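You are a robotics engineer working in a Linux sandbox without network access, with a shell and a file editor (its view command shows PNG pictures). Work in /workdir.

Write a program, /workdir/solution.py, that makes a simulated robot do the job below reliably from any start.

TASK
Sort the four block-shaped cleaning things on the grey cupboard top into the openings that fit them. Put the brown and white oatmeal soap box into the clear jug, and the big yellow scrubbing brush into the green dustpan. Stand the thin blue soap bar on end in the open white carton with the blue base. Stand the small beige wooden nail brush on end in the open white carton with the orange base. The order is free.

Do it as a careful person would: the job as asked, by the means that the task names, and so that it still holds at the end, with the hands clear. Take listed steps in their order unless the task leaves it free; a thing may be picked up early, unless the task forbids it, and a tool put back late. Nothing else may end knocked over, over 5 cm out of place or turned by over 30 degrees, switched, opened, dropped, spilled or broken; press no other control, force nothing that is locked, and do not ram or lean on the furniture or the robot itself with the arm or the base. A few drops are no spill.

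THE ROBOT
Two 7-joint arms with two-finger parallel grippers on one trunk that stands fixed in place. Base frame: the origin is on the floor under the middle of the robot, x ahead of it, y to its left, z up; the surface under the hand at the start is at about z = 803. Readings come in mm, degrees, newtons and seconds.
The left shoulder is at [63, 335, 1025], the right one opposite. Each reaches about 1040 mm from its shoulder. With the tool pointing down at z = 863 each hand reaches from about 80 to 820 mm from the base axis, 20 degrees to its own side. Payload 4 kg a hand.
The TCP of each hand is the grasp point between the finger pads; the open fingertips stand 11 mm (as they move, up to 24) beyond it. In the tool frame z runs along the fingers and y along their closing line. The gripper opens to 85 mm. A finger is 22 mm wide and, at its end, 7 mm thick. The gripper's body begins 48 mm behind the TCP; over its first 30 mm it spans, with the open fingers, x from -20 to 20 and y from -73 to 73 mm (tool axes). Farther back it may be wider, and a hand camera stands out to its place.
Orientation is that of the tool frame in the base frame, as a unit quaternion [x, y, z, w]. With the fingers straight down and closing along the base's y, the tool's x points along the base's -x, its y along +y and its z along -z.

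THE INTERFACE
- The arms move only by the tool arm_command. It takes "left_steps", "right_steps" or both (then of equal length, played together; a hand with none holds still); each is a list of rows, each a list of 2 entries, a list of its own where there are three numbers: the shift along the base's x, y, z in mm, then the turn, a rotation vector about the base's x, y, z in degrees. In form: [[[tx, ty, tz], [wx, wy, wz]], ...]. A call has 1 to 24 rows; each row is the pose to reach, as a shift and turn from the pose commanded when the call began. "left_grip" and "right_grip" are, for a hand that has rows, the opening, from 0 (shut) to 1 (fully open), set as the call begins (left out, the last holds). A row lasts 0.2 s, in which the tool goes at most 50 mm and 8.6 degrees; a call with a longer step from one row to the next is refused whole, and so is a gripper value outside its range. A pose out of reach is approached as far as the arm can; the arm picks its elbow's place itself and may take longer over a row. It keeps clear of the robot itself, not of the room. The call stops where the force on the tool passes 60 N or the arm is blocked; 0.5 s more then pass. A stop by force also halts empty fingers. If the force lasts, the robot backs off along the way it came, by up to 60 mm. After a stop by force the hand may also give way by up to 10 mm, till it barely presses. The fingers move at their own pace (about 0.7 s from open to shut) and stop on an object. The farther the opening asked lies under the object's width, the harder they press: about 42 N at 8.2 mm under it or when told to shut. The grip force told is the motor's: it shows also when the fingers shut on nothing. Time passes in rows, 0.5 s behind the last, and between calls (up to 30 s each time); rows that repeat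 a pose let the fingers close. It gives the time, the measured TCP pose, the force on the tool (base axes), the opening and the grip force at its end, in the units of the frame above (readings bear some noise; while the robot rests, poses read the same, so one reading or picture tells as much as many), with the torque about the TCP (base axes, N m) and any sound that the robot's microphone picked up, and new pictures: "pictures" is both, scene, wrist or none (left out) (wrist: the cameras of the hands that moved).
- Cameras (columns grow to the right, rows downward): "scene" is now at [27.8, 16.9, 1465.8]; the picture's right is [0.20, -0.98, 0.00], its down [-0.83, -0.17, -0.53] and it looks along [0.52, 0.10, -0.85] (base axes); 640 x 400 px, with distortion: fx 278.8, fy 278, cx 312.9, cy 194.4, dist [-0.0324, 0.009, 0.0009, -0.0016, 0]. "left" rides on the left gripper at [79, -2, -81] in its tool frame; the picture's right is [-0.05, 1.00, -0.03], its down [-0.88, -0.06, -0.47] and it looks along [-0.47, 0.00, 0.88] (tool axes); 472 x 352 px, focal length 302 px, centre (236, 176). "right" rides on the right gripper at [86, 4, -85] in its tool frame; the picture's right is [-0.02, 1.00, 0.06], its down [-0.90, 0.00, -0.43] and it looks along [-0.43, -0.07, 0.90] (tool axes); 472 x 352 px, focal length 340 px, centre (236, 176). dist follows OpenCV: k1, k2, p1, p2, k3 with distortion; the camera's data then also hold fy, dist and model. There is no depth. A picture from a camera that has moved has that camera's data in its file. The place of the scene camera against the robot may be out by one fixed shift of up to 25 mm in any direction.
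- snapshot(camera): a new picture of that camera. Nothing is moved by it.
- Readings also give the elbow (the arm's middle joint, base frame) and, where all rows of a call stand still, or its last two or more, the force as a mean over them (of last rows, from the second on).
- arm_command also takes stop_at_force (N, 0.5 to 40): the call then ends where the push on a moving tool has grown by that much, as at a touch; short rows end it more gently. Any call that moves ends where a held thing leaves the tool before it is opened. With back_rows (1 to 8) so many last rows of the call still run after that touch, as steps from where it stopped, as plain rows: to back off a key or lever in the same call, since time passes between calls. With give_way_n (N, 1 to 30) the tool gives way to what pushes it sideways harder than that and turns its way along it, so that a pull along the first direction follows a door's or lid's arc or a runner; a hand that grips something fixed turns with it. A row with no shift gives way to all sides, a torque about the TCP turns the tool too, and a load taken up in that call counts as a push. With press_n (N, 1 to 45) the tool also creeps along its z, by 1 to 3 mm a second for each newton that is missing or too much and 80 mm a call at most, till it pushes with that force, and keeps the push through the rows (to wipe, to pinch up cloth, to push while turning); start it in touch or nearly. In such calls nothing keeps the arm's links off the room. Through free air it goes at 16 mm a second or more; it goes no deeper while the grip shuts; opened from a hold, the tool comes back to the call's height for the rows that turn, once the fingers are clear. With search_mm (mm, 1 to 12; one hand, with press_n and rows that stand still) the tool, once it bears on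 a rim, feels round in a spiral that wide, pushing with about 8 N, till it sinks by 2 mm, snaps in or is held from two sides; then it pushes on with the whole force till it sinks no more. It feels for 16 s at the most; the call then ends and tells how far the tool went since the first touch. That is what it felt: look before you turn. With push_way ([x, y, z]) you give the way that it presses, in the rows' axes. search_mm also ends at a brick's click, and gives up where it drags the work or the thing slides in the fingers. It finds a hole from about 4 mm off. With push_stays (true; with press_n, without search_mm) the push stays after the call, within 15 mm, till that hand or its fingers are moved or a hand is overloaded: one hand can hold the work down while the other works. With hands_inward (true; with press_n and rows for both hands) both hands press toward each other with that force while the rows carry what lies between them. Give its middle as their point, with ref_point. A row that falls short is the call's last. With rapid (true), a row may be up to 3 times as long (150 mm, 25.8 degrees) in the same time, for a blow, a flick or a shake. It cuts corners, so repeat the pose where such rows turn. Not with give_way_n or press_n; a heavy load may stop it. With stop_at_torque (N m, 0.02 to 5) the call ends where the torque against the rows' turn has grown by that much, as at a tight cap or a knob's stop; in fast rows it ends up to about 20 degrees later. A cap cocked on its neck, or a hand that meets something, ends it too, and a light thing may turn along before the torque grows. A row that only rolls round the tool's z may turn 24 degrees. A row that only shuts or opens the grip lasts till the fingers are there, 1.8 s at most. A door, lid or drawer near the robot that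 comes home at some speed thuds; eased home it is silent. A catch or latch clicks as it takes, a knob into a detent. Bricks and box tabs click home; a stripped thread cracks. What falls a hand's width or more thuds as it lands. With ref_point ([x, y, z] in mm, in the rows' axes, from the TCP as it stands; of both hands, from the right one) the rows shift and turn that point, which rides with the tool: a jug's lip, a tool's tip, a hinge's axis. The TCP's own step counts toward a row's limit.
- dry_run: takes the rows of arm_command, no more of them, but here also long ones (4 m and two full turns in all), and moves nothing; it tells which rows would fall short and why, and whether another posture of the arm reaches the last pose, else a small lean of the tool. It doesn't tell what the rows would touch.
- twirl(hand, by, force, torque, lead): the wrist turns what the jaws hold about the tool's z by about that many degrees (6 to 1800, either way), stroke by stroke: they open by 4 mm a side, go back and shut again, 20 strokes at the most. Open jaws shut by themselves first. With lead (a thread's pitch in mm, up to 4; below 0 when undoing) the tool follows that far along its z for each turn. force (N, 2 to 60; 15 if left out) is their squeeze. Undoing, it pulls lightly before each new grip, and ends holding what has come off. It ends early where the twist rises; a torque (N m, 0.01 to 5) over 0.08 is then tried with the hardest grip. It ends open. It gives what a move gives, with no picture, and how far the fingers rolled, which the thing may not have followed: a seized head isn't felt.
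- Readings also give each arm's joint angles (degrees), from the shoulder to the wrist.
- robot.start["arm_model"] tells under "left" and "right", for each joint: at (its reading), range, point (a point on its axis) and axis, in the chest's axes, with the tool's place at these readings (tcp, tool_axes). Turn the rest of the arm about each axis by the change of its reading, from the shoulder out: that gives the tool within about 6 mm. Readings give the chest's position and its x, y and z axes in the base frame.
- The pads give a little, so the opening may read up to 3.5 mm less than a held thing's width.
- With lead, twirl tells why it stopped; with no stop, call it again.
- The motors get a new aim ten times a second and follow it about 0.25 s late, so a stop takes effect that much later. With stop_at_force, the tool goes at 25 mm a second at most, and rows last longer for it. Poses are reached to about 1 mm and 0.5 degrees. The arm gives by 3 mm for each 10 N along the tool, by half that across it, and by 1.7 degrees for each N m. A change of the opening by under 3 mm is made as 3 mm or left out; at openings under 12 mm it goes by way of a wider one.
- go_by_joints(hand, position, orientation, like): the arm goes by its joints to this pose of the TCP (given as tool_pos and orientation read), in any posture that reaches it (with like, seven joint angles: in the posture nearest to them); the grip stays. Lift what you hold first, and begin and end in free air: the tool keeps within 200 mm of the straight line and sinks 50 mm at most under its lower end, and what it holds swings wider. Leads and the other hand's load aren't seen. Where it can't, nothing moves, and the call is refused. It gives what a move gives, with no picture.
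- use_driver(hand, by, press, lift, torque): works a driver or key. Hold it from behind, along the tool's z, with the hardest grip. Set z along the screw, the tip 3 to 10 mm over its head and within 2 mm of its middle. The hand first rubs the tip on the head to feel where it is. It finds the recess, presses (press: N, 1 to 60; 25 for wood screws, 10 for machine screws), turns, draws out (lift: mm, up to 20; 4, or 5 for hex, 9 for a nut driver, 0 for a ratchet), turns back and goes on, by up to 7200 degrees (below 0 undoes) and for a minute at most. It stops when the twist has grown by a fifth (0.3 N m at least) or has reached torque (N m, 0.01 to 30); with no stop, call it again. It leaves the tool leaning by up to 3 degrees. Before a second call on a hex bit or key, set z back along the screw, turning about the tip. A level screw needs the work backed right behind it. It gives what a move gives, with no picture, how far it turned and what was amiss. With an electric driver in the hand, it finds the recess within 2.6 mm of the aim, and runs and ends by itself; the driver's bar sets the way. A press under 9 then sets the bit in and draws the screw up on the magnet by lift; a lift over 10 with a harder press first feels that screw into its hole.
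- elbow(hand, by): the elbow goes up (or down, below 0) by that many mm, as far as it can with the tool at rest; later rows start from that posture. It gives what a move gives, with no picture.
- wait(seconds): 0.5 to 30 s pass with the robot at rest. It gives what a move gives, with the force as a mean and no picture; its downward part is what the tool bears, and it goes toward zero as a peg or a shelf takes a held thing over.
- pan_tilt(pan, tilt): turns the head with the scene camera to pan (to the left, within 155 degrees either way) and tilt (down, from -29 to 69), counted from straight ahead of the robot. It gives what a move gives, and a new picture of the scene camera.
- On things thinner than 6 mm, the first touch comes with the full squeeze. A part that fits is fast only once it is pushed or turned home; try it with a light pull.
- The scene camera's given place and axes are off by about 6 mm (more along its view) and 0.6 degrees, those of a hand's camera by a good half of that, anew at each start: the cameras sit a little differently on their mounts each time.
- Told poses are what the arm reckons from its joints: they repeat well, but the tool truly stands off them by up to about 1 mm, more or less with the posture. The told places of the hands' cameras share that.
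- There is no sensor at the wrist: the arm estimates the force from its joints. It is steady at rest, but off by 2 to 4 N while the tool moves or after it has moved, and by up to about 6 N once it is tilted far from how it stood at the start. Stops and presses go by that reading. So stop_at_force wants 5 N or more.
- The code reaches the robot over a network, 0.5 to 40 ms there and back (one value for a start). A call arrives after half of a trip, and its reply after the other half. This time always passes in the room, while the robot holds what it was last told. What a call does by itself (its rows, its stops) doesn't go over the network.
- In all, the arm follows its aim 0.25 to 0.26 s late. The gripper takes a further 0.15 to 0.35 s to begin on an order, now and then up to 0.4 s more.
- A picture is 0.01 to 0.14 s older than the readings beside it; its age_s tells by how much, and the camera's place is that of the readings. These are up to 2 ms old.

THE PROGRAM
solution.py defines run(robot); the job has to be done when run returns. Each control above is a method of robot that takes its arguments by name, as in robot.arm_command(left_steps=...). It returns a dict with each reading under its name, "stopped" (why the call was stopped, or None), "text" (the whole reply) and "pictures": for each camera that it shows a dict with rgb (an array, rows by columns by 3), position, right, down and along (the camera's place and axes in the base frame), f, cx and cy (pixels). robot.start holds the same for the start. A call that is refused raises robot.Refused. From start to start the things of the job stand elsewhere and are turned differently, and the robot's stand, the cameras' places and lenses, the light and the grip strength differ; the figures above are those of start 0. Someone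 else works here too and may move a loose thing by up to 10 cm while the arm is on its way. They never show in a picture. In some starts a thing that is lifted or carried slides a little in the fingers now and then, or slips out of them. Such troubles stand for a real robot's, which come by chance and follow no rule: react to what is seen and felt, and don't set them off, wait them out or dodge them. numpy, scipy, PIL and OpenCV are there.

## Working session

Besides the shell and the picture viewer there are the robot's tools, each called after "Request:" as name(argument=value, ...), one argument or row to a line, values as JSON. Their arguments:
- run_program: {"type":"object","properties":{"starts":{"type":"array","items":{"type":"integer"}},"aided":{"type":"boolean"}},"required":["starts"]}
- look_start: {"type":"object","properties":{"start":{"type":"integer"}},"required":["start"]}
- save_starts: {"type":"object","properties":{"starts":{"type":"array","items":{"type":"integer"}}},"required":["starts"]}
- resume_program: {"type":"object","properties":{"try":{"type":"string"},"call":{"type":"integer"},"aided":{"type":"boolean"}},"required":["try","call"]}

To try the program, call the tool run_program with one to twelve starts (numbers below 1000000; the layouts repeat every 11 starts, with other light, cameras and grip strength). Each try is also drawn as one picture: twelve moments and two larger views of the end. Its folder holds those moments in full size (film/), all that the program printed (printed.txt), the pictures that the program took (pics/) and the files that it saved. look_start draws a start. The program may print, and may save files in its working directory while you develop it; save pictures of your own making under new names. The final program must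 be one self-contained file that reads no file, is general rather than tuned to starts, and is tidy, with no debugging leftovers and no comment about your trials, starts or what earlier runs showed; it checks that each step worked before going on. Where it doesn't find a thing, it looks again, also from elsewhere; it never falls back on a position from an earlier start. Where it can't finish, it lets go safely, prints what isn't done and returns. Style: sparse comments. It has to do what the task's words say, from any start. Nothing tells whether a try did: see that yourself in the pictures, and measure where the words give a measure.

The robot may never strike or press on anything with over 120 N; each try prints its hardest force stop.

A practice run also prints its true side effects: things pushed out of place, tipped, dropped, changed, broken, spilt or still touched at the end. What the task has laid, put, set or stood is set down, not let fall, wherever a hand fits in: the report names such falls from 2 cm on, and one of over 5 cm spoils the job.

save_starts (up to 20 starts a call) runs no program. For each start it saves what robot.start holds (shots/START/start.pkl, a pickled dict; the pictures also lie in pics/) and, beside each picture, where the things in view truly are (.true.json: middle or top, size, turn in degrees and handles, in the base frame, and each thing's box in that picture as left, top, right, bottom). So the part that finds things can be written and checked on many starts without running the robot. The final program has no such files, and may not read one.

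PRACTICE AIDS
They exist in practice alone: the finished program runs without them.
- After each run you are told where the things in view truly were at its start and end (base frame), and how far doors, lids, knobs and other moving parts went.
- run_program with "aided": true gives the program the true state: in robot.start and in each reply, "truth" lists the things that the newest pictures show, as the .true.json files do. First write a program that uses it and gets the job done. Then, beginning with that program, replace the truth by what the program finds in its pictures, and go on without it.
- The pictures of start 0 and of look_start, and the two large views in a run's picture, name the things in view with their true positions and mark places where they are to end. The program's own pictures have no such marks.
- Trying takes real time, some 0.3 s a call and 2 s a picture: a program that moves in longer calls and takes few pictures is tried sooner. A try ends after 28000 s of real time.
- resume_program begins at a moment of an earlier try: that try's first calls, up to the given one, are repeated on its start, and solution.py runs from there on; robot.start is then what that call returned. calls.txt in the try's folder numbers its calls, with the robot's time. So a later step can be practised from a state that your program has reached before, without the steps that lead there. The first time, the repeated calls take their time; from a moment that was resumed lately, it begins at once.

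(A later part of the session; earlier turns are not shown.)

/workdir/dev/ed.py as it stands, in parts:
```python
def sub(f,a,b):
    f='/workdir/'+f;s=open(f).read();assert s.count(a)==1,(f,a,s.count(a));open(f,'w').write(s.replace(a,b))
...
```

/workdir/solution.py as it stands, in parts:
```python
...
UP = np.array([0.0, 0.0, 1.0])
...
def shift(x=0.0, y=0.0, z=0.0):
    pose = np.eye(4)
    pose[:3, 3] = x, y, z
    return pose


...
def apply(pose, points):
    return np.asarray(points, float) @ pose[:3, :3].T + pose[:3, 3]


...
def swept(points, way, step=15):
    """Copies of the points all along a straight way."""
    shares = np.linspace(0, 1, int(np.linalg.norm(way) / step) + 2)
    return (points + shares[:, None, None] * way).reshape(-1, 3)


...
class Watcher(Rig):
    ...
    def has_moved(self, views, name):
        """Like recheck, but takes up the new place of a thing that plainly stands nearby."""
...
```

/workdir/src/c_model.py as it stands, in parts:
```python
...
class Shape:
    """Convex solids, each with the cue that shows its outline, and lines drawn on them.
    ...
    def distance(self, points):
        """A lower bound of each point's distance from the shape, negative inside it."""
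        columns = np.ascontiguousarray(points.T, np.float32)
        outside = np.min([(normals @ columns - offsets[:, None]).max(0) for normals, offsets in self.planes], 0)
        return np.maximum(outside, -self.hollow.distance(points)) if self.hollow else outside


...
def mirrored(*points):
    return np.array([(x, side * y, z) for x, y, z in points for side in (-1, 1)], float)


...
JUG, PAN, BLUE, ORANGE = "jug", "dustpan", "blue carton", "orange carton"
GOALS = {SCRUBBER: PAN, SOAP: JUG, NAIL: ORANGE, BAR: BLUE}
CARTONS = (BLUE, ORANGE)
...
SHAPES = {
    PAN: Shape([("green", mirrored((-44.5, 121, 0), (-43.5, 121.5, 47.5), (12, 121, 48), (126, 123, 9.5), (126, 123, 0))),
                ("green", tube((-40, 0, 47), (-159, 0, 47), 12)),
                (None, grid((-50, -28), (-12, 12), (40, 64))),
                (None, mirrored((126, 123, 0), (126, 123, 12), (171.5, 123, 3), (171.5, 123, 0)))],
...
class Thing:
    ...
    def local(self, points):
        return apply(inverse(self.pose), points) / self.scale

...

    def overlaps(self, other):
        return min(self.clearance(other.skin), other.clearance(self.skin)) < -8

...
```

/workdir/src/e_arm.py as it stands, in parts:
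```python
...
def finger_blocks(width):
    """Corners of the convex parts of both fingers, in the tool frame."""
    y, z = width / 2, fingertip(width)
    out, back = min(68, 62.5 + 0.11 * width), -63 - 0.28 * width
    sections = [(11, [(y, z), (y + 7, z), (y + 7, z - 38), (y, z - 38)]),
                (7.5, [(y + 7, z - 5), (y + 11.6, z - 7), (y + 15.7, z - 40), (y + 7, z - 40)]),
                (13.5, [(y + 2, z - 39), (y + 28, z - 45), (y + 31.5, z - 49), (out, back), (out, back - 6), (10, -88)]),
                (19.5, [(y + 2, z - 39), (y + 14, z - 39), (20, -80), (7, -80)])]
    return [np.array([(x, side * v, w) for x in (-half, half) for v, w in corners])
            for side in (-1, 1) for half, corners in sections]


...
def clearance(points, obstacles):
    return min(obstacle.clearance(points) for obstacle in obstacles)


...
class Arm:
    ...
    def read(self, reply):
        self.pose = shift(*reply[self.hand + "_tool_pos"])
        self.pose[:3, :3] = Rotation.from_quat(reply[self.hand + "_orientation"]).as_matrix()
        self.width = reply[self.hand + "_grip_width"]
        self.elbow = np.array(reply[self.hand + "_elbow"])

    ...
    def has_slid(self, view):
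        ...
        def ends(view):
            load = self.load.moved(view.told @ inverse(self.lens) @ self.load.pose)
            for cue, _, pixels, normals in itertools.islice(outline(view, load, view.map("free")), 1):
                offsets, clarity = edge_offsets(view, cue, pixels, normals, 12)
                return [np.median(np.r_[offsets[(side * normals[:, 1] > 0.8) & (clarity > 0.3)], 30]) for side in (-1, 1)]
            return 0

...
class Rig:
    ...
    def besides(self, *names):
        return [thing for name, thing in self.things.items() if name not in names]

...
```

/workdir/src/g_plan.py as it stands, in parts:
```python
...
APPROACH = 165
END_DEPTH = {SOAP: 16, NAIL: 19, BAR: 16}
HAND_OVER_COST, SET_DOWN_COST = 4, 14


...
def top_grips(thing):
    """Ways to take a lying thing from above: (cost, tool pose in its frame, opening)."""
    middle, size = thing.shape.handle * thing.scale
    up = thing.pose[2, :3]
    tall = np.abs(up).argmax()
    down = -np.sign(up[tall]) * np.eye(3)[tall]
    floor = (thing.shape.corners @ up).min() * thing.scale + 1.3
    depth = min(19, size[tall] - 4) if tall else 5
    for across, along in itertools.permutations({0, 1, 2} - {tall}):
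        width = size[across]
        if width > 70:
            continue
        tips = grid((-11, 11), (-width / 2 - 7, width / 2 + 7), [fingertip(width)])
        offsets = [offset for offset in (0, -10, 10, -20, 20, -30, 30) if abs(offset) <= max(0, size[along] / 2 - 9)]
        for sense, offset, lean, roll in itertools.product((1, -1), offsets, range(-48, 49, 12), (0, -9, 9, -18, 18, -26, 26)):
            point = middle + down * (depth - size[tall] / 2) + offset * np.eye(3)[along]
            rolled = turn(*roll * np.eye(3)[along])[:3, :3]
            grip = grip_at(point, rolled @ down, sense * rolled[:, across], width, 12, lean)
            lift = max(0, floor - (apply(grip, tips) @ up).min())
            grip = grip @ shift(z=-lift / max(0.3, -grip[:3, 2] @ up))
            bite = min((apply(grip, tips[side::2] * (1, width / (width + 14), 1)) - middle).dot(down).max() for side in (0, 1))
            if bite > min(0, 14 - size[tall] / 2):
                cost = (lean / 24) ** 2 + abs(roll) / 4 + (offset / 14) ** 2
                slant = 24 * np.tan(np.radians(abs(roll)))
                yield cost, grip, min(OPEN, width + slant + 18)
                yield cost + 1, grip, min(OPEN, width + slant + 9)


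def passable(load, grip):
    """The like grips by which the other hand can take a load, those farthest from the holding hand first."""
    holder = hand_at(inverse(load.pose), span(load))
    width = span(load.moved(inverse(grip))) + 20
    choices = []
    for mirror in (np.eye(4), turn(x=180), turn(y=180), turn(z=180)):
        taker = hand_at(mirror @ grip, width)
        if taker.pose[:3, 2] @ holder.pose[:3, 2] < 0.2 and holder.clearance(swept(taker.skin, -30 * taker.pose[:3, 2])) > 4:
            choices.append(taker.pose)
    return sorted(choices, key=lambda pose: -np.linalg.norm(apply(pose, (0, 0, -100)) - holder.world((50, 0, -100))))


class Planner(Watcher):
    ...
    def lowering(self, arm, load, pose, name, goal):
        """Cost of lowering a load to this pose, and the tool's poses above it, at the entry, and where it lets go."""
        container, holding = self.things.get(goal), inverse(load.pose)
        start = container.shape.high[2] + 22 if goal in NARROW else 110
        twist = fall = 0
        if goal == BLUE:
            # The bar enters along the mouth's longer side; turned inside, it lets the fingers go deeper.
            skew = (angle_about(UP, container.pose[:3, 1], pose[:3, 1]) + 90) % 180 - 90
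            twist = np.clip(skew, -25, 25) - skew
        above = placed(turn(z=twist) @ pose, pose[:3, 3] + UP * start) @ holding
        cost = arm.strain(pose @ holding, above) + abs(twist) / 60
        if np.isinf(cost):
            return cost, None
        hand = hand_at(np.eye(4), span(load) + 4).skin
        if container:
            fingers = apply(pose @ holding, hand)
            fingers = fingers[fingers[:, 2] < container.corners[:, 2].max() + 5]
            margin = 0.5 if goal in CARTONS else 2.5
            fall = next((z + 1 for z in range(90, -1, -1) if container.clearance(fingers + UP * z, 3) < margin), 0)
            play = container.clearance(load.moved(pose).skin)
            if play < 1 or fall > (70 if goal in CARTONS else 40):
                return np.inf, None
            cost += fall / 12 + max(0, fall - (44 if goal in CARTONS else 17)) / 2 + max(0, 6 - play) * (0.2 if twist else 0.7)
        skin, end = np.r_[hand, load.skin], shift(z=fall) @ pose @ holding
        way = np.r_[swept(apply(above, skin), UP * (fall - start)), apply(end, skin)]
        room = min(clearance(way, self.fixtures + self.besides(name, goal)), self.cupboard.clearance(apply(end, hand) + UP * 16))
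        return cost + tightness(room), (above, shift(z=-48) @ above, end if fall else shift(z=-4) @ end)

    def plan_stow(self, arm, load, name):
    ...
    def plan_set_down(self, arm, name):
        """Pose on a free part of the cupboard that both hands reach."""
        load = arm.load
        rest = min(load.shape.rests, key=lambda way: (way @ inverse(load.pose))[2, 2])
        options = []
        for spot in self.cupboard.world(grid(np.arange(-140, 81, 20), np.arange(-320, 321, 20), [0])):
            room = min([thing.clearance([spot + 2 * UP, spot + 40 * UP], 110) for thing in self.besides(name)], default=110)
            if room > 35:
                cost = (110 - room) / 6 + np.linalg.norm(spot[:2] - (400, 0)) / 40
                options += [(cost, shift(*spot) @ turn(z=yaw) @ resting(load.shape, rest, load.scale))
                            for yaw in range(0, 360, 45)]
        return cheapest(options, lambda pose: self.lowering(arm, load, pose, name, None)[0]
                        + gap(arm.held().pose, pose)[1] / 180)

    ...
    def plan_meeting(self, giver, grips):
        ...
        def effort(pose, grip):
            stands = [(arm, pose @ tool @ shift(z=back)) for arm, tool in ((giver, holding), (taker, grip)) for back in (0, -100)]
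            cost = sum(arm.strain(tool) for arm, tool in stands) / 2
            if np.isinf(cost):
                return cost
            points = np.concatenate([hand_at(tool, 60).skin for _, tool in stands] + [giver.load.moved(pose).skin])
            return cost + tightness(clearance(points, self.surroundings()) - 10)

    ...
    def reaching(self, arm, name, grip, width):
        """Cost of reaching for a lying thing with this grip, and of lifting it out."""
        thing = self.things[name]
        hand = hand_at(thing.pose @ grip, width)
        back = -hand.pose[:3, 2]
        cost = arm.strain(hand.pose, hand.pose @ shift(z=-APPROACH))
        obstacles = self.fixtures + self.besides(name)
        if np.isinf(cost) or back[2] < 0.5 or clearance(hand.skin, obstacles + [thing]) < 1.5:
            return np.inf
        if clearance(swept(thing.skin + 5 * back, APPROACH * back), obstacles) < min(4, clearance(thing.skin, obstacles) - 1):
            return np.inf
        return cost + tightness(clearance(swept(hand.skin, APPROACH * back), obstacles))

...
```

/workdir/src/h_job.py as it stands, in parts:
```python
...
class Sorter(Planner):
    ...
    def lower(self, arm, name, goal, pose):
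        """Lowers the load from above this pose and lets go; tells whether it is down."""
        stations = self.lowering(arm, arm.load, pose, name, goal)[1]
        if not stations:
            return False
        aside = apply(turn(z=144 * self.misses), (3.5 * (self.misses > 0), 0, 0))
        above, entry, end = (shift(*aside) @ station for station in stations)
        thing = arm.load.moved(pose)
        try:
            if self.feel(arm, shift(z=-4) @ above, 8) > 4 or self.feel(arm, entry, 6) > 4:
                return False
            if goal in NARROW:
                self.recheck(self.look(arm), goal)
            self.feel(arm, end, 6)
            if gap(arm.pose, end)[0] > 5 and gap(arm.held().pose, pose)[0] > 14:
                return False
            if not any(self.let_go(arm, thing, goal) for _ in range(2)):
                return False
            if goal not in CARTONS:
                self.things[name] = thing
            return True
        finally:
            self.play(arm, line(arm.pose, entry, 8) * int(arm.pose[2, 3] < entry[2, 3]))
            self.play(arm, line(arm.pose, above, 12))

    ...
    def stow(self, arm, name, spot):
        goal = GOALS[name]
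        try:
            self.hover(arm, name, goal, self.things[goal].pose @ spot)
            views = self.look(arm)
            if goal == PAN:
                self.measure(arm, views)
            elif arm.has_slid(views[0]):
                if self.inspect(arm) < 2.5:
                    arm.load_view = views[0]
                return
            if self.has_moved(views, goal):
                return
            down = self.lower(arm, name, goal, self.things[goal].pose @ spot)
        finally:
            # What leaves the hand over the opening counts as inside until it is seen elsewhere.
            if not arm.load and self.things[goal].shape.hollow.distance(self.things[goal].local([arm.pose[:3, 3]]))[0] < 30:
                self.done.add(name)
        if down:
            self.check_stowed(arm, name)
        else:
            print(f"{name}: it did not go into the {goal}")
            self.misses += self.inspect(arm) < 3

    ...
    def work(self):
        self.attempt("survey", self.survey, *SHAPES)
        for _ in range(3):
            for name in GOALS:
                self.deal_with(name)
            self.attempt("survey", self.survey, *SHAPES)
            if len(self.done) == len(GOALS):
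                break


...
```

```bash
cd /workdir && cat src/b_view.py src/d_find.py
```

```text
# ---------------------------------------------------------------- pictures

HUES = {"blue": (205, 45), "warm": (24, 24), "yellow": (52, 19), "green": (120, 50)}


class Mount:
    """What is learnt about one camera: how it truly sits, and its colour cast."""

    def __init__(self):
        self.fix = np.eye(4)
        self.white = np.ones(3, np.float32)
        self.slack = 14


class View:
    """One picture, its camera, and the robot's parts that may hide things in it."""

    def __init__(self, camera, picture, mount, robot_parts):
        self.camera, self.mount, self.robot_parts = camera, mount, robot_parts
        self.rgb = np.ascontiguousarray(picture["rgb"], np.uint8)
        self.told = shift(*picture["position"])
        axes = np.array([picture["right"], picture["down"], picture["along"]]).T
        self.told[:3, :3] = Rotation.from_matrix(axes).as_matrix()
        self.focal = np.array([picture["f"], picture.get("fy", picture["f"])], float)
        self.centre = np.array([picture["cx"], picture["cy"]], float) - 0.5
        self.dist = np.array(picture.get("dist", np.zeros(5)), float)
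        self.maps = {}

    @property
    def pose(self):
        return self.told @ self.mount.fix

    @property
    def eye(self):
        return self.pose[:3, 3]

    def project(self, points):
        local = apply(inverse(self.pose), points)
        xy = np.clip(local[..., :2] / np.maximum(local[..., 2:], 1.0), -8, 8)
        if self.dist.any():
            k1, k2, p1, p2, k3 = self.dist
            x, y = xy[..., 0], xy[..., 1]
            r = x * x + y * y
            gain = 1 + np.minimum(r, 2.5) * (k1 + np.minimum(r, 2.5) * (k2 + r * k3))
            xy = np.stack([x * gain + 2 * p1 * x * y + p2 * (r + 2 * x * x),
                           y * gain + p1 * (r + 2 * y * y) + 2 * p2 * x * y], -1)
        return xy * self.focal + self.centre

    def local_rays(self, pixels):
        xy = (np.asarray(pixels, float).reshape(-1, 2) - self.centre) / self.focal
        if self.dist.any():
            xy = cv2.undistortPoints(xy[:, None], np.eye(3), self.dist)[:, 0]
        return unit(np.c_[xy, np.ones(len(xy))])

    def on_level(self, pixels, z):
        rays = self.local_rays(pixels) @ self.pose[:3, :3].T
        return self.eye + rays * (z - self.eye[2]) / np.minimum(rays[:, 2:], -1e-3)

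    def cover(self, solids, grow=0):
        """Mask of the pixels that these convex point sets cover."""
        mask = np.zeros(self.rgb.shape[:2], np.uint8)
        pose = self.pose
        for points in solids:
            if np.all((points - pose[:3, 3]) @ pose[:3, 2] < 20):
                continue
            hull = cv2.convexHull(np.round(self.project(points)).astype(np.int32))
            cv2.fillConvexPoly(mask, hull, 1)
        if grow:
            disc = cv2.getStructuringElement(cv2.MORPH_ELLIPSE, (2 * abs(grow) + 1,) * 2)
            mask = (cv2.dilate if grow > 0 else cv2.erode)(mask, disc)
        return mask

    def map(self, name):
        """An image derived from the picture: free of the robot, colour, grey, or one of HUES."""
        if name not in self.maps:
            if name == "free":
                image = 1 - self.cover(self.robot_parts, self.mount.slack)
                image[:3] = image[-3:] = image[:, :3] = image[:, -3:] = 0
            elif name == "colour":
                image = cv2.GaussianBlur(self.rgb.astype(np.float32) / 255, (0, 0), 0.7)
                burnt = np.clip((image.min(2, keepdims=True) - 0.88) / 0.1, 0, 1)
                image /= self.mount.white * (1 - burnt) + burnt
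            elif name == "grey":
                image = self.map("colour").mean(2)
            else:
                hue, saturation, value = cv2.split(cv2.cvtColor(self.map("colour"), cv2.COLOR_RGB2HSV))
                middle, reach = HUES[name]
                fit = np.clip(2.5 * (1 - np.abs((hue - middle + 180) % 360 - 180) / reach), 0, 1)
                image = fit * saturation * value / (value + 0.08)
            self.maps[name] = image
        return self.maps[name]


def sample(image, pixels):
    """Bilinear lookup at pixels of any shape; zero outside the picture."""
    flat = np.asarray(pixels, np.float32).reshape(-1, 2)
    rows = len(flat) // 256 + 1
    padded = np.zeros((rows * 256, 2), np.float32)
    padded[:len(flat)] = flat
    values = cv2.remap(image, padded.reshape(rows, 256, 2), None, cv2.INTER_LINEAR)
    return values.reshape(rows * 256, -1)[:len(flat)].reshape(np.shape(pixels)[:-1] + image.shape[2:])


def landmarks(view, table):
    """SIFT features of the picture as seen from straight above the cupboard."""
    xs, ys = np.arange(-330, 300, 0.9), np.arange(-480, 480, 0.9)
    pixels = view.project(apply(table, grid(xs, ys, [20]))).reshape(len(xs), len(ys), 2)
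    grey = cv2.GaussianBlur(cv2.cvtColor(view.rgb, cv2.COLOR_RGB2GRAY), (0, 0), 0.6)
    mask = cv2.erode(sample(view.map("free"), pixels), np.ones((13, 13), np.uint8))
    keys, codes = cv2.SIFT_create(700, contrastThreshold=0.015).detectAndCompute(sample(grey, pixels), mask)
    if len(keys) < 2:
        return None
    spots = sample(pixels.astype(np.float32), np.array([key.pt for key in keys]) - 0.25)
    return view.local_rays(spots), unit(np.sqrt(codes)), np.array([key.angle for key in keys])


def crossing(eye_a, rays_a, eye_b, rays_b):
    """Signed miss of two bundles of rays, and the points where they pass each other."""
    normal = np.cross(rays_a, rays_b)
    size = np.maximum(np.linalg.norm(normal, axis=-1), 1e-6)
    reach = np.sum(np.cross(eye_b - eye_a, rays_b) * normal, -1) / size ** 2
    return normal @ (eye_b - eye_a) / size, eye_a + rays_a * reach[..., None]


def track_landmarks(views, table):
    """Sightings of common points: which point, in which view, along which ray."""
    marks = {i: mark for i, view in enumerate(views) if (mark := landmarks(view, table))}
    links = []
    for i, j in itertools.combinations(marks, 2):
        (rays_a, codes_a, angles_a), (rays_b, codes_b, angles_b) = marks[i], marks[j]
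        likeness = codes_a @ codes_b.T
        likeness[np.abs((angles_a[:, None] - angles_b + 180) % 360 - 180) > 20] = 0
        a, b = np.nonzero(likeness > 0.88)
        miss, points = crossing(views[i].eye, rays_a[a] @ views[i].pose[:3, :3].T,
                                views[j].eye, rays_b[b] @ views[j].pose[:3, :3].T)
        slack = 40 if "scene" in (views[i].camera, views[j].camera) else 18
        good = (np.abs(miss) < slack) & (np.abs(points[:, 2] - table[2, 3] - 50) < 80 + slack)
        links += [(likeness[m, n], (i, m), (j, n)) for m, n in zip(a[good], b[good])]
    tracks = {}
    for _, first, second in sorted(links, reverse=True):
        one, two = (tracks.setdefault(key, {key[0]: key[1]}) for key in (first, second))
        if not one.keys() & two.keys():
            one.update(two)
            tracks.update({key: one for key in two.items()})
    tracks = [track for track in {id(track): track for track in tracks.values()}.values() if len(track) > 2]
    return [(k, i, marks[i][0][m]) for k, track in enumerate(tracks) for i, m in track.items()]


def calibrate(views, table, mounts):
    """Corrects the camera mounts so that rays to common points meet; tells whether there were enough."""
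    sightings = track_landmarks(views, table)
    if len(sightings) < 60:
        return False
    point, seen, local = map(np.array, zip(*sightings))
    spread = np.concatenate([[14] * 3 + [0.6] * 3 if name == "scene" else [3] * 3 + [0.35] * 3 for name in mounts])
    weight = np.ones(len(point))

    def misses(x):
        for mount, six in zip(mounts.values(), (x * spread).reshape(-1, 6)):
            mount.fix = shift(*six[:3]) @ turn(*six[3:])
        poses = np.array([view.pose for view in views])[seen]
        rays = np.einsum("nij,nj->ni", poses[:, :3, :3], local)
        across = np.eye(3) - rays[:, :, None] * rays[:, None]
        lhs = np.tile(np.eye(3) * 1e-9, (point.max() + 1, 1, 1))
        rhs = np.zeros((point.max() + 1, 3, 1))
        np.add.at(lhs, point, across * weight[:, None, None])
        np.add.at(rhs, point, across @ poses[:, :3, 3:] * weight[:, None, None])
        sight = np.linalg.solve(lhs, rhs)[point] - poses[:, :3, 3:]
        return (across @ sight)[..., 0] * 320 / np.linalg.norm(sight, axis=1)

    x = np.zeros(len(spread))
    for limit in (8, 5, 3, 2, 1.5, 1, 1, 1):
        for _ in range(3):
            weight = 1 / (1 + np.sum(misses(x) ** 2, 1) / limit ** 2) ** 2 + 1e-7
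        x = least_squares(lambda v: np.r_[(misses(v) * np.sqrt(weight)[:, None]).ravel(), v], x, max_nfev=4).x
    misses(x)
    top = apply(table, grid(np.arange(-150, 150, 10), np.arange(-330, 150, 10), [0]))
    for mount in mounts.values():
        colours = np.concatenate([sample(view.rgb, view.project(top))[sample(view.map("free"), view.project(top)) > 0]
                                  for view in views if view.mount is mount]) + 1.0
        colours = colours[colours.max(1) <= max(245, np.percentile(colours.max(1), 50))]
        mount.white = np.median(colours / colours.mean(1, keepdims=True), 0).astype(np.float32)
        mount.slack = 4
    for view in views:
        view.maps.clear()
    return True
# ---------------------------------------------------------------- finding things

# Freedom of a fit: shifts along and turns about three axes, and scale.
ON_TOP = (30, 30, 0, 0, 0, 20, 0)
SIZED = (30, 30, 0, 0, 0, 20, 0.02)
NUDGED = (1.5, 1.5, 0.5, 0, 0, 1.5, 0)
IN_GRIP = (8, 0.5, 8, 1.5, 10, 0.7, 0)
LOOSE = (20, 20, 20, 15, 15, 15, 0)
# Share of a thing's outline that has to lie on clear edges.
GONE, SEEN, FOUND, SURE, CLEAR = 0.22, 0.3, 0.38, 0.5, 0.55


def along_line(view, thing, line, spacing):
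    """Evenly spread points of a polyline, their pixels, and the normals to its right in the world."""
    pixels = view.project(thing.world(line))
    steps = np.diff(pixels, axis=0)
    lengths = np.linalg.norm(steps, axis=1) + 1e-9
    ends = np.cumsum(lengths)
    count = int(np.clip(ends[-1] / spacing, 8, 160))
    run = (np.arange(count) + 0.5) * ends[-1] / count
    index = np.searchsorted(ends, run)
    points = line[index + 1] - np.diff(line, axis=0)[index] * ((ends[index] - run) / lengths[index])[:, None]
    return points, view.project(thing.world(points)), (steps / lengths[:, None])[index, ::-1] * (-1, 1)


def outline(view, thing, free):
    """The visible edges of a thing: (cue, model points, pixels, outward normals)."""
    solids = [(cue, points) for cue, points in thing.shape.solids if cue]
    hulls, lines = [], []
    for cue, points in solids:
        pixels = view.project(thing.world(points))
        order = closed(cv2.convexHull(pixels.astype(np.float32), clockwise=True, returnPoints=False)[:, 0])
        hulls.append(pixels[order])
        lines.append((cue, points[order]))
    eye = apply(inverse(thing.pose), view.eye)
    lines += [(cue, line) for cue, line, side in thing.shape.lines if unit(eye - line[0]) @ side > 0.25]
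    for k, (cue, line) in enumerate(lines):
        points, pixels, normals = along_line(view, thing, line, 3.0)
        seen = sample(free, pixels) > 0
        for hull in hulls[:k] + hulls[k + 1:] if k < len(hulls) else ():
            outward = unit(np.diff(hull, axis=0))[:, ::-1] * (-1, 1)
            seen &= (pixels @ outward.T - np.sum(hull[1:] * outward, 1)).max(1) > 0.5
        if seen.any():
            yield cue, points[seen], pixels[seen], normals[seen]


def edge_offsets(view, cue, pixels, normals, reach):
    """For each point, how far out along its normal the edge lies, and how clear it is (0 to 1)."""
    steps = np.arange(-reach - 3, reach + 4.0)
    spots = pixels[:, None] + normals[:, None] * steps[:, None]
    aside = normals[:, None, ::-1] * (1, -1)
    image = view.map(cue if cue in HUES else "colour" if cue == "plain" else "grey")
    profile = sample(image, np.array([spots - aside, spots + aside])).mean(0)
    drop = profile[:, 1:-3] - profile[:, 3:-1]
    crest = profile[:, 2:-2] - (profile[:, :-4] + profile[:, 4:]) / 2
    if cue == "plain":
        response = np.linalg.norm(drop, axis=2) / 0.07
    elif cue == "rim":
        response = np.maximum(crest, -0.5 * crest) / 0.02 - np.abs(drop) / 0.06
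    else:
        response = {"crack": -crest, "hole": -0.5 * drop}.get(cue, drop) / 0.045
    before, middle, after = response[:, :-2], response[:, 1:-1], response[:, 2:]
    peaks = np.where((middle >= before) & (middle > after), np.maximum(middle, 0), 0)
    best = np.arange(len(pixels)), np.argmax(peaks / (peaks + 1.5) * (1 - 0.5 * (steps[3:-3] / reach) ** 2), 1)
    fine = (before - after)[best] / np.minimum(2 * (before - 2 * middle + after)[best], -1e-6)
    return steps[3:-3][best[1]] + np.clip(fine, -0.5, 0.5), peaks[best] ** 2 / (1 + peaks[best] ** 2)


def unhidden(view, thing, others):
    """Mask of the pixels where neither the robot nor another thing stands before this one."""
    front = []
    for other in others:
        offset = other.position - thing.position
        if other.shape.hides and (offset[2] > 70 or (view.eye - thing.position)[:2] @ offset[:2] > 0):
            front += other.solids()
    return view.map("free") & (1 - view.cover(front, 2)) if front else view.map("free")


def fit(thing, views, others=(), freedom=ON_TOP, pivot=None, reaches=(9, 6, 4, 3, 2)):
    """A copy of the thing, moved within its freedom until its edges meet those in the views."""
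    thing = thing.moved(thing.pose)
    masks = [unhidden(view, thing, others) for view in views]
    freedom, total = np.array(freedom, float), np.zeros(7)
    for reach in reaches:
        axes, middle = (np.eye(3), thing.position) if pivot is None else (pivot[:3, :3], pivot[:3, 3])
        rows, offsets, weights = [], [], []
        for view, mask in zip(views, masks):
            for cue, points, pixels, normals in outline(view, thing, mask):
                offset, clarity = edge_offsets(view, cue, pixels, normals, reach)
                spots = thing.world(points)
                slope = np.sum((view.project(spots + 0.1 * np.eye(3)[:, None]) - pixels) * normals, 2).T * 10
                rows.append(np.c_[slope @ axes, np.radians(np.cross(spots - middle, slope)) @ axes,
                                  np.sum(slope * (spots - thing.position), 1)] * freedom)
                offsets.append(offset)
                weights.append(clarity)
        if not rows:
            thing.score = thing.support = 0.0
            break
        rows, offsets, clarity = np.concatenate(rows), np.concatenate(offsets), np.concatenate(weights)
        step = np.zeros(7)
        for _ in range(4):
            weights = 0.2 * clarity / (1 + ((offsets - rows @ step) / (0.4 * reach)) ** 2)
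            step = np.linalg.solve(rows.T * weights @ rows + np.eye(7), rows.T @ (weights * offsets) - total)
        total += step
        change = step * freedom
        thing.pose = shift(*middle + axes @ change[:3]) @ turn(*axes @ change[3:6]) @ shift(*-middle) @ thing.pose
        thing.scale *= 1 + change[6]
        thing.support = len(offsets)
        thing.score = np.sum(clarity * np.exp(-((offsets - rows @ step) / 1.5) ** 2)) / (len(offsets) + 4 * len(views))
    return thing


def plan_marks(shape, rest):
    """Level outlines (cue, polyline) by which a shape lying this way is known from above."""
    lines = [(cue, apply(rest, line)) for cue, line, side in shape.lines if rest[2, :3] @ side > 0.9]
    cue, points = shape.solids[0]
    if cue in HUES or shape is SHAPES[SOAP]:
        points = apply(rest, points)
        rim = closed(points[ConvexHull(points[:, :2]).vertices])
        rim[:, 2] = 15 if shape is SHAPES[PAN] else points[:, 2].max() - 2
        lines.append((cue, rim))
    return lines


def proposals(shape, rest, views, level, others, count, cell=3.0):
    """Likely poses of a shape on the level plane, by matching its marks against all views at once."""
    xs, ys = np.arange(-300, 300, cell), np.arange(-540, 540, cell)
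    yaws = np.arange(-16, 16.1, 1.0) if shape is CUPBOARD else np.arange(0, shape.period, 10.0)
    masks = [view.map("free") & (1 - view.cover([p for o in others if o.shape.hides for p in o.solids()], 2))
             for view in views]
    scores = np.zeros((len(yaws), len(xs), len(ys)), np.float32)
    for cue, line in plan_marks(shape, rest):
        plane = apply(level, grid(xs, ys, [line[:, 2].mean()])).reshape(len(xs), len(ys), 3)
        sums, seen = 0, 0
        for view, mask in zip(views, masks):
            pixels = view.project(plane)
            free = cv2.erode(sample(mask, pixels), np.ones((3, 3), np.uint8)).astype(np.float32)
            colour = sample(cv2.GaussianBlur(view.map("colour"), (0, 0), 0.8), pixels)
            dx, dy = np.gradient(colour, axis=(0, 1))
            power = np.sum(dx * dx + dy * dy, 2) + 1e-3
            paint = np.minimum(sample(view.map(cue), pixels) / 0.25, 1) if cue in HUES else \
                -2.5 * colour.mean(2) + 1.4 if cue == "hole" else 0 * free
            sums = sums + free * np.array([np.sum(dx * dx - dy * dy, 2) / power, np.sum(2 * dx * dy, 2) / power, paint])
            seen = seen + free
        evidence = [cv2.GaussianBlur(layer / (seen + 0.7), (0, 0), 0.8) for layer in sums]
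        half = int(np.linalg.norm(line[:, :2], axis=1).max() / cell) + 5
        for k, yaw in enumerate(yaws):
            corners = apply(turn(z=yaw), line)[:, 1::-1] / cell + half
            stencils = np.zeros((3, 2 * half + 1, 2 * half + 1), np.float32)
            for a, b in zip(corners[:-1], corners[1:]):
                angle = 2 * np.arctan2(b[0] - a[0], b[1] - a[1])
                for stencil, value in zip(stencils, (-np.cos(angle), -np.sin(angle))):
                    cv2.line(stencil, np.round(a).astype(int), np.round(b).astype(int), value)
            stencils[:2] /= np.hypot(stencils[0], stencils[1]).sum()
            inside = cv2.fillPoly(stencils[2].copy(), [np.round(corners).astype(np.int32)], 1.0)
            around = cv2.dilate(inside, np.ones((5, 5), np.uint8)) - inside
            stencils[2] = inside / inside.sum() - around / around.sum()
            for layer, stencil in zip(evidence, stencils):
                if layer.any():
                    scores[k] += cv2.filter2D(layer, -1, stencil, borderType=cv2.BORDER_CONSTANT)
    best, which = scores.max(0), scores.argmax(0)
    best[(np.abs(xs)[:, None] > 225) | (np.abs(ys) > 420)] = -9
    i, j = np.nonzero(best == ndimage.maximum_filter(best, 11))
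    return [level @ shift(xs[i[k]], ys[j[k]]) @ turn(z=yaws[which[i[k], j[k]]]) @ rest
            for k in np.argsort(-best[i, j])[:count]]


def resting(shape, rest, scale=1.0):
    """The rest pose raised until the shape's lowest point is at z = 0."""
    return shift(z=-apply(rest, shape.corners * scale)[:, 2].min()) @ rest


def best_of(things):
    return max(things, key=lambda thing: thing.score)


def find_cupboard(views, guess, rises):
    freedom = (30, 30, 15 * (len(views) > 1), 0, 0, 5, 0)
    rough = best_of(fit(Thing(CUPBOARD, pose), views, (), freedom) for z in rises
                    for pose in proposals(CUPBOARD, np.eye(4), views, guess @ shift(z=z), (), 1))
    return best_of(fit(rough.moved(rough.pose @ shift(x)), views, (), freedom) for x in (-18, 0, 18))


def base_colour(carton, views, others):
    """Which carton this is, by the colour printed low on its sides; None if that does not show."""
    shares = []
    for yaw in (0, 90):
        sums, count = np.zeros(2), 0
        for view, side in itertools.product(views, (-1, 1)):
            face = carton.pose @ turn(z=yaw) @ shift(30 * side)
            if side * unit(view.eye - face[:3, 3]) @ face[:3, 0] > 0.12:
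                pixels = view.project(apply(face, grid([0], np.arange(-24, 25, 6), np.arange(5, 36, 6))))
                pixels = pixels[sample(unhidden(view, carton, others), pixels) > 0]
                sums += [np.sum(sample(view.map(hue), pixels) > 0.3) for hue in ("blue", "warm")]
                count += len(pixels)
        shares.append(sums / (count + 20))
    return (BLUE, ORANGE)[np.max(shares, 0).argmax()] if np.max(shares) > 0.06 else None


def is_pale(thing, views):
    """Whether the thing's middle mostly shows none of the bright colours."""
    spots = [(view, view.project(thing.position)) for view in views]
    tints = [max(sample(view.map(hue), pixel) for hue in ("green", "yellow", "blue"))
             for view, pixel in spots if sample(view.map("free"), pixel)]
    return np.median(tints or [1]) < 0.2


def find(name, views, top, others):
    """The best sighting of a thing anywhere on the cupboard, however it lies."""
    shape = SHAPES[name]
    best, level = Thing(shape, top), []
    colours = [name] + [None for other in others for twin in CARTONS if other.shape is SHAPES[twin]]

    def is_better(thing, by=1.0):
        return (thing.score > by * best.score and thing.corners[:, 2].min() > top[2, 3] - 6
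                and (name != SOAP or is_pale(thing, views))
                and not any(other.score > min(thing.score, SURE) and other.overlaps(thing) for other in others))

    for rest in shape.rests:
        for pose in proposals(shape, resting(shape, rest), views, top, others, 4):
            inside = any(other.shape.hollow and other.contains(Thing(shape, pose)) for other in others)
            thing = fit(Thing(shape, shift(z=FLOOR * inside) @ pose), views, others)
            if name in CARTONS:
                if base_colour(thing, views, others) not in colours:
                    continue
                thing = best_of(fit(thing.moved(thing.pose @ turn(z=yaw)), views, others, reaches=(5, 3, 2, 2))
                                for yaw in (0, 90, 180, 270))
            level.append(thing)
            best = thing if is_better(thing) else best
        if best.score > CLEAR:
            break
    trials = [(best, SIZED)] + [(best, LOOSE)] * (name in GOALS)
    if name in GOALS and best.score < CLEAR:
        # It may be propped up on something.
        trials += [(thing.moved(placed(turn(*tilt) @ thing.pose, thing.position + 14 * UP)), LOOSE)
                   for thing in level for tilt in ((20, 0), (-20, 0), (0, 20), (0, -20))]
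    freer = [fit(thing, views, others, freedom, reaches=(6, 4, 3, 2, 2) if thing is best else (14, 9, 9, 6, 4, 3, 2))
             for thing, freedom in trials]
    return best_of([best] + [thing for thing in freer if is_better(thing, 1.15)])
```

```bash
cd /workdir && cat > /tmp/e.py <<'E'
exec(open('/workdir/dev/ed.py').read())
sub('src/c_model.py','''    PAN: Shape([("green", mirrored((-44.5, 121, 0), (-43.5, 121.5, 47.5), (12, 121, 48), (126, 123, 9.5), (126, 123, 0))),
''','''    PAN: Shape([("green", mirrored((-44.5, 121, 0), (-43.5, 121.5, 47.5), (12, 121, 48),
                                   (126, 123, 9.5), (126, 123, 0))),
''')
sub('src/e_arm.py','''(y + 31.5, z - 49), (out, back), (out, back - 6), (10, -88)]),''','''(y + 31.5, z - 49),
                        (out, back), (out, back - 6), (10, -88)]),''')
sub('src/e_arm.py','''                return [np.median(np.r_[offsets[(side * normals[:, 1] > 0.8) & (clarity > 0.3)], 30]) for side in (-1, 1)]
''','''                clear = [offsets[(side * normals[:, 1] > 0.8) & (clarity > 0.3)] for side in (-1, 1)]
                return [np.median(np.r_[end, 30]) for end in clear]
''')
sub('src/g_plan.py','''        for sense, offset, lean, roll in itertools.product((1, -1), offsets, range(-48, 49, 12), (0, -9, 9, -18, 18, -26, 26)):
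''','''        for sense, offset, lean, roll in itertools.product((1, -1), offsets, LEANS, ROLLS):
''')
sub('src/g_plan.py','''HAND_OVER_COST, SET_DOWN_COST = 4, 14
''','''LEANS, ROLLS = range(-48, 49, 12), (0, -9, 9, -18, 18, -26, 26)
HAND_OVER_COST, SET_DOWN_COST = 4, 14
''')
sub('src/g_plan.py','''            bite = min((apply(grip, tips[side::2] * (1, width / (width + 14), 1)) - middle).dot(down).max() for side in (0, 1))
            if bite > min(0, 14 - size[tall] / 2):
''','''            bites = (apply(grip, tips * (1, width / (width + 14), 1)) - middle) @ down
            if min(bites[::2].max(), bites[1::2].max()) > min(0, 14 - size[tall] / 2):
''')
sub('src/g_plan.py','''        if taker.pose[:3, 2] @ holder.pose[:3, 2] < 0.2 and holder.clearance(swept(taker.skin, -30 * taker.pose[:3, 2])) > 4:
''','''        ahead = taker.pose[:3, 2]
        if ahead @ holder.pose[:3, 2] < 0.2 and holder.clearance(swept(taker.skin, -30 * ahead)) > 4:
''')
sub('src/g_plan.py','''            cost += fall / 12 + max(0, fall - (44 if goal in CARTONS else 17)) / 2 + max(0, 6 - play) * (0.2 if twist else 0.7)
''','''            cost += fall / 12 + max(0, fall - (44 if goal in CARTONS else 17)) / 2
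            cost += max(0, 6 - play) * (0.2 if twist else 0.7)
''')
sub('src/g_plan.py','''        room = min(clearance(way, self.fixtures + self.besides(name, goal)), self.cupboard.clearance(apply(end, hand) + UP * 16))
''','''        room = min(clearance(way, self.fixtures + self.besides(name, goal)),
                   self.cupboard.clearance(apply(end, hand) + UP * 16))
''')
sub('src/g_plan.py','''            room = min([thing.clearance([spot + 2 * UP, spot + 40 * UP], 110) for thing in self.besides(name)], default=110)
''','''            room = min([110] + [thing.clearance([spot + 2 * UP, spot + 40 * UP], 110) for thing in self.besides(name)])
''')
sub('src/g_plan.py','''            stands = [(arm, pose @ tool @ shift(z=back)) for arm, tool in ((giver, holding), (taker, grip)) for back in (0, -100)]
''','''            stands = [(arm, pose @ tool @ shift(z=back))
                      for arm, tool in ((giver, holding), (taker, grip)) for back in (0, -100)]
''')
sub('src/g_plan.py','''        if clearance(swept(thing.skin + 5 * back, APPROACH * back), obstacles) < min(4, clearance(thing.skin, obstacles) - 1):
''','''        lifted = swept(thing.skin + 5 * back, APPROACH * back)
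        if clearance(lifted, obstacles) < min(4, clearance(thing.skin, obstacles) - 1):
''')
sub('src/c_model.py','''    def overlaps(self, other):''','''    def opens_under(self, point):
        return self.shape.hollow.distance(self.local([point]))[0] < 30

    def overlaps(self, other):''')
sub('src/h_job.py','''self.things[goal].shape.hollow.distance(self.things[goal].local([arm.pose[:3, 3]]))[0] < 30:''','''self.things[goal].opens_under(arm.pose[:3, 3]):''')
sub('src/h_job.py','''        stations = self.lowering(arm, arm.load, pose, name, goal)[1]
        if not stations:
            return False
''','''        stations = self.lowering(arm, arm.load, pose, name, goal)[1]
''')
sub('src/h_job.py','''            if self.has_moved(views, goal):
                return
            down = self.lower(arm, name, goal, self.things[goal].pose @ spot)
''','''            moved = self.has_moved(views, goal)
            pose = self.things[goal].pose @ spot
            if moved or np.isinf(self.lowering(arm, arm.load, pose, name, goal)[0]):
                return
            down = self.lower(arm, name, goal, pose)
''')
sub('src/h_job.py','''        for _ in range(3):
            for name in GOALS:''','''        for _ in range(4):
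            for name in GOALS:''')
sub('src/h_job.py','''            if len(self.done) == len(GOALS):''','''            if len(self.done) == len(GOALS) and not self.unsure:''')
E
python /tmp/e.py && python build.py log && awk 'length>120{print FILENAME": "FNR}' src/*.py; python -c "import ast;ast.parse(open('/workdir/solution.py').read())"
```

```text
(no output)
```

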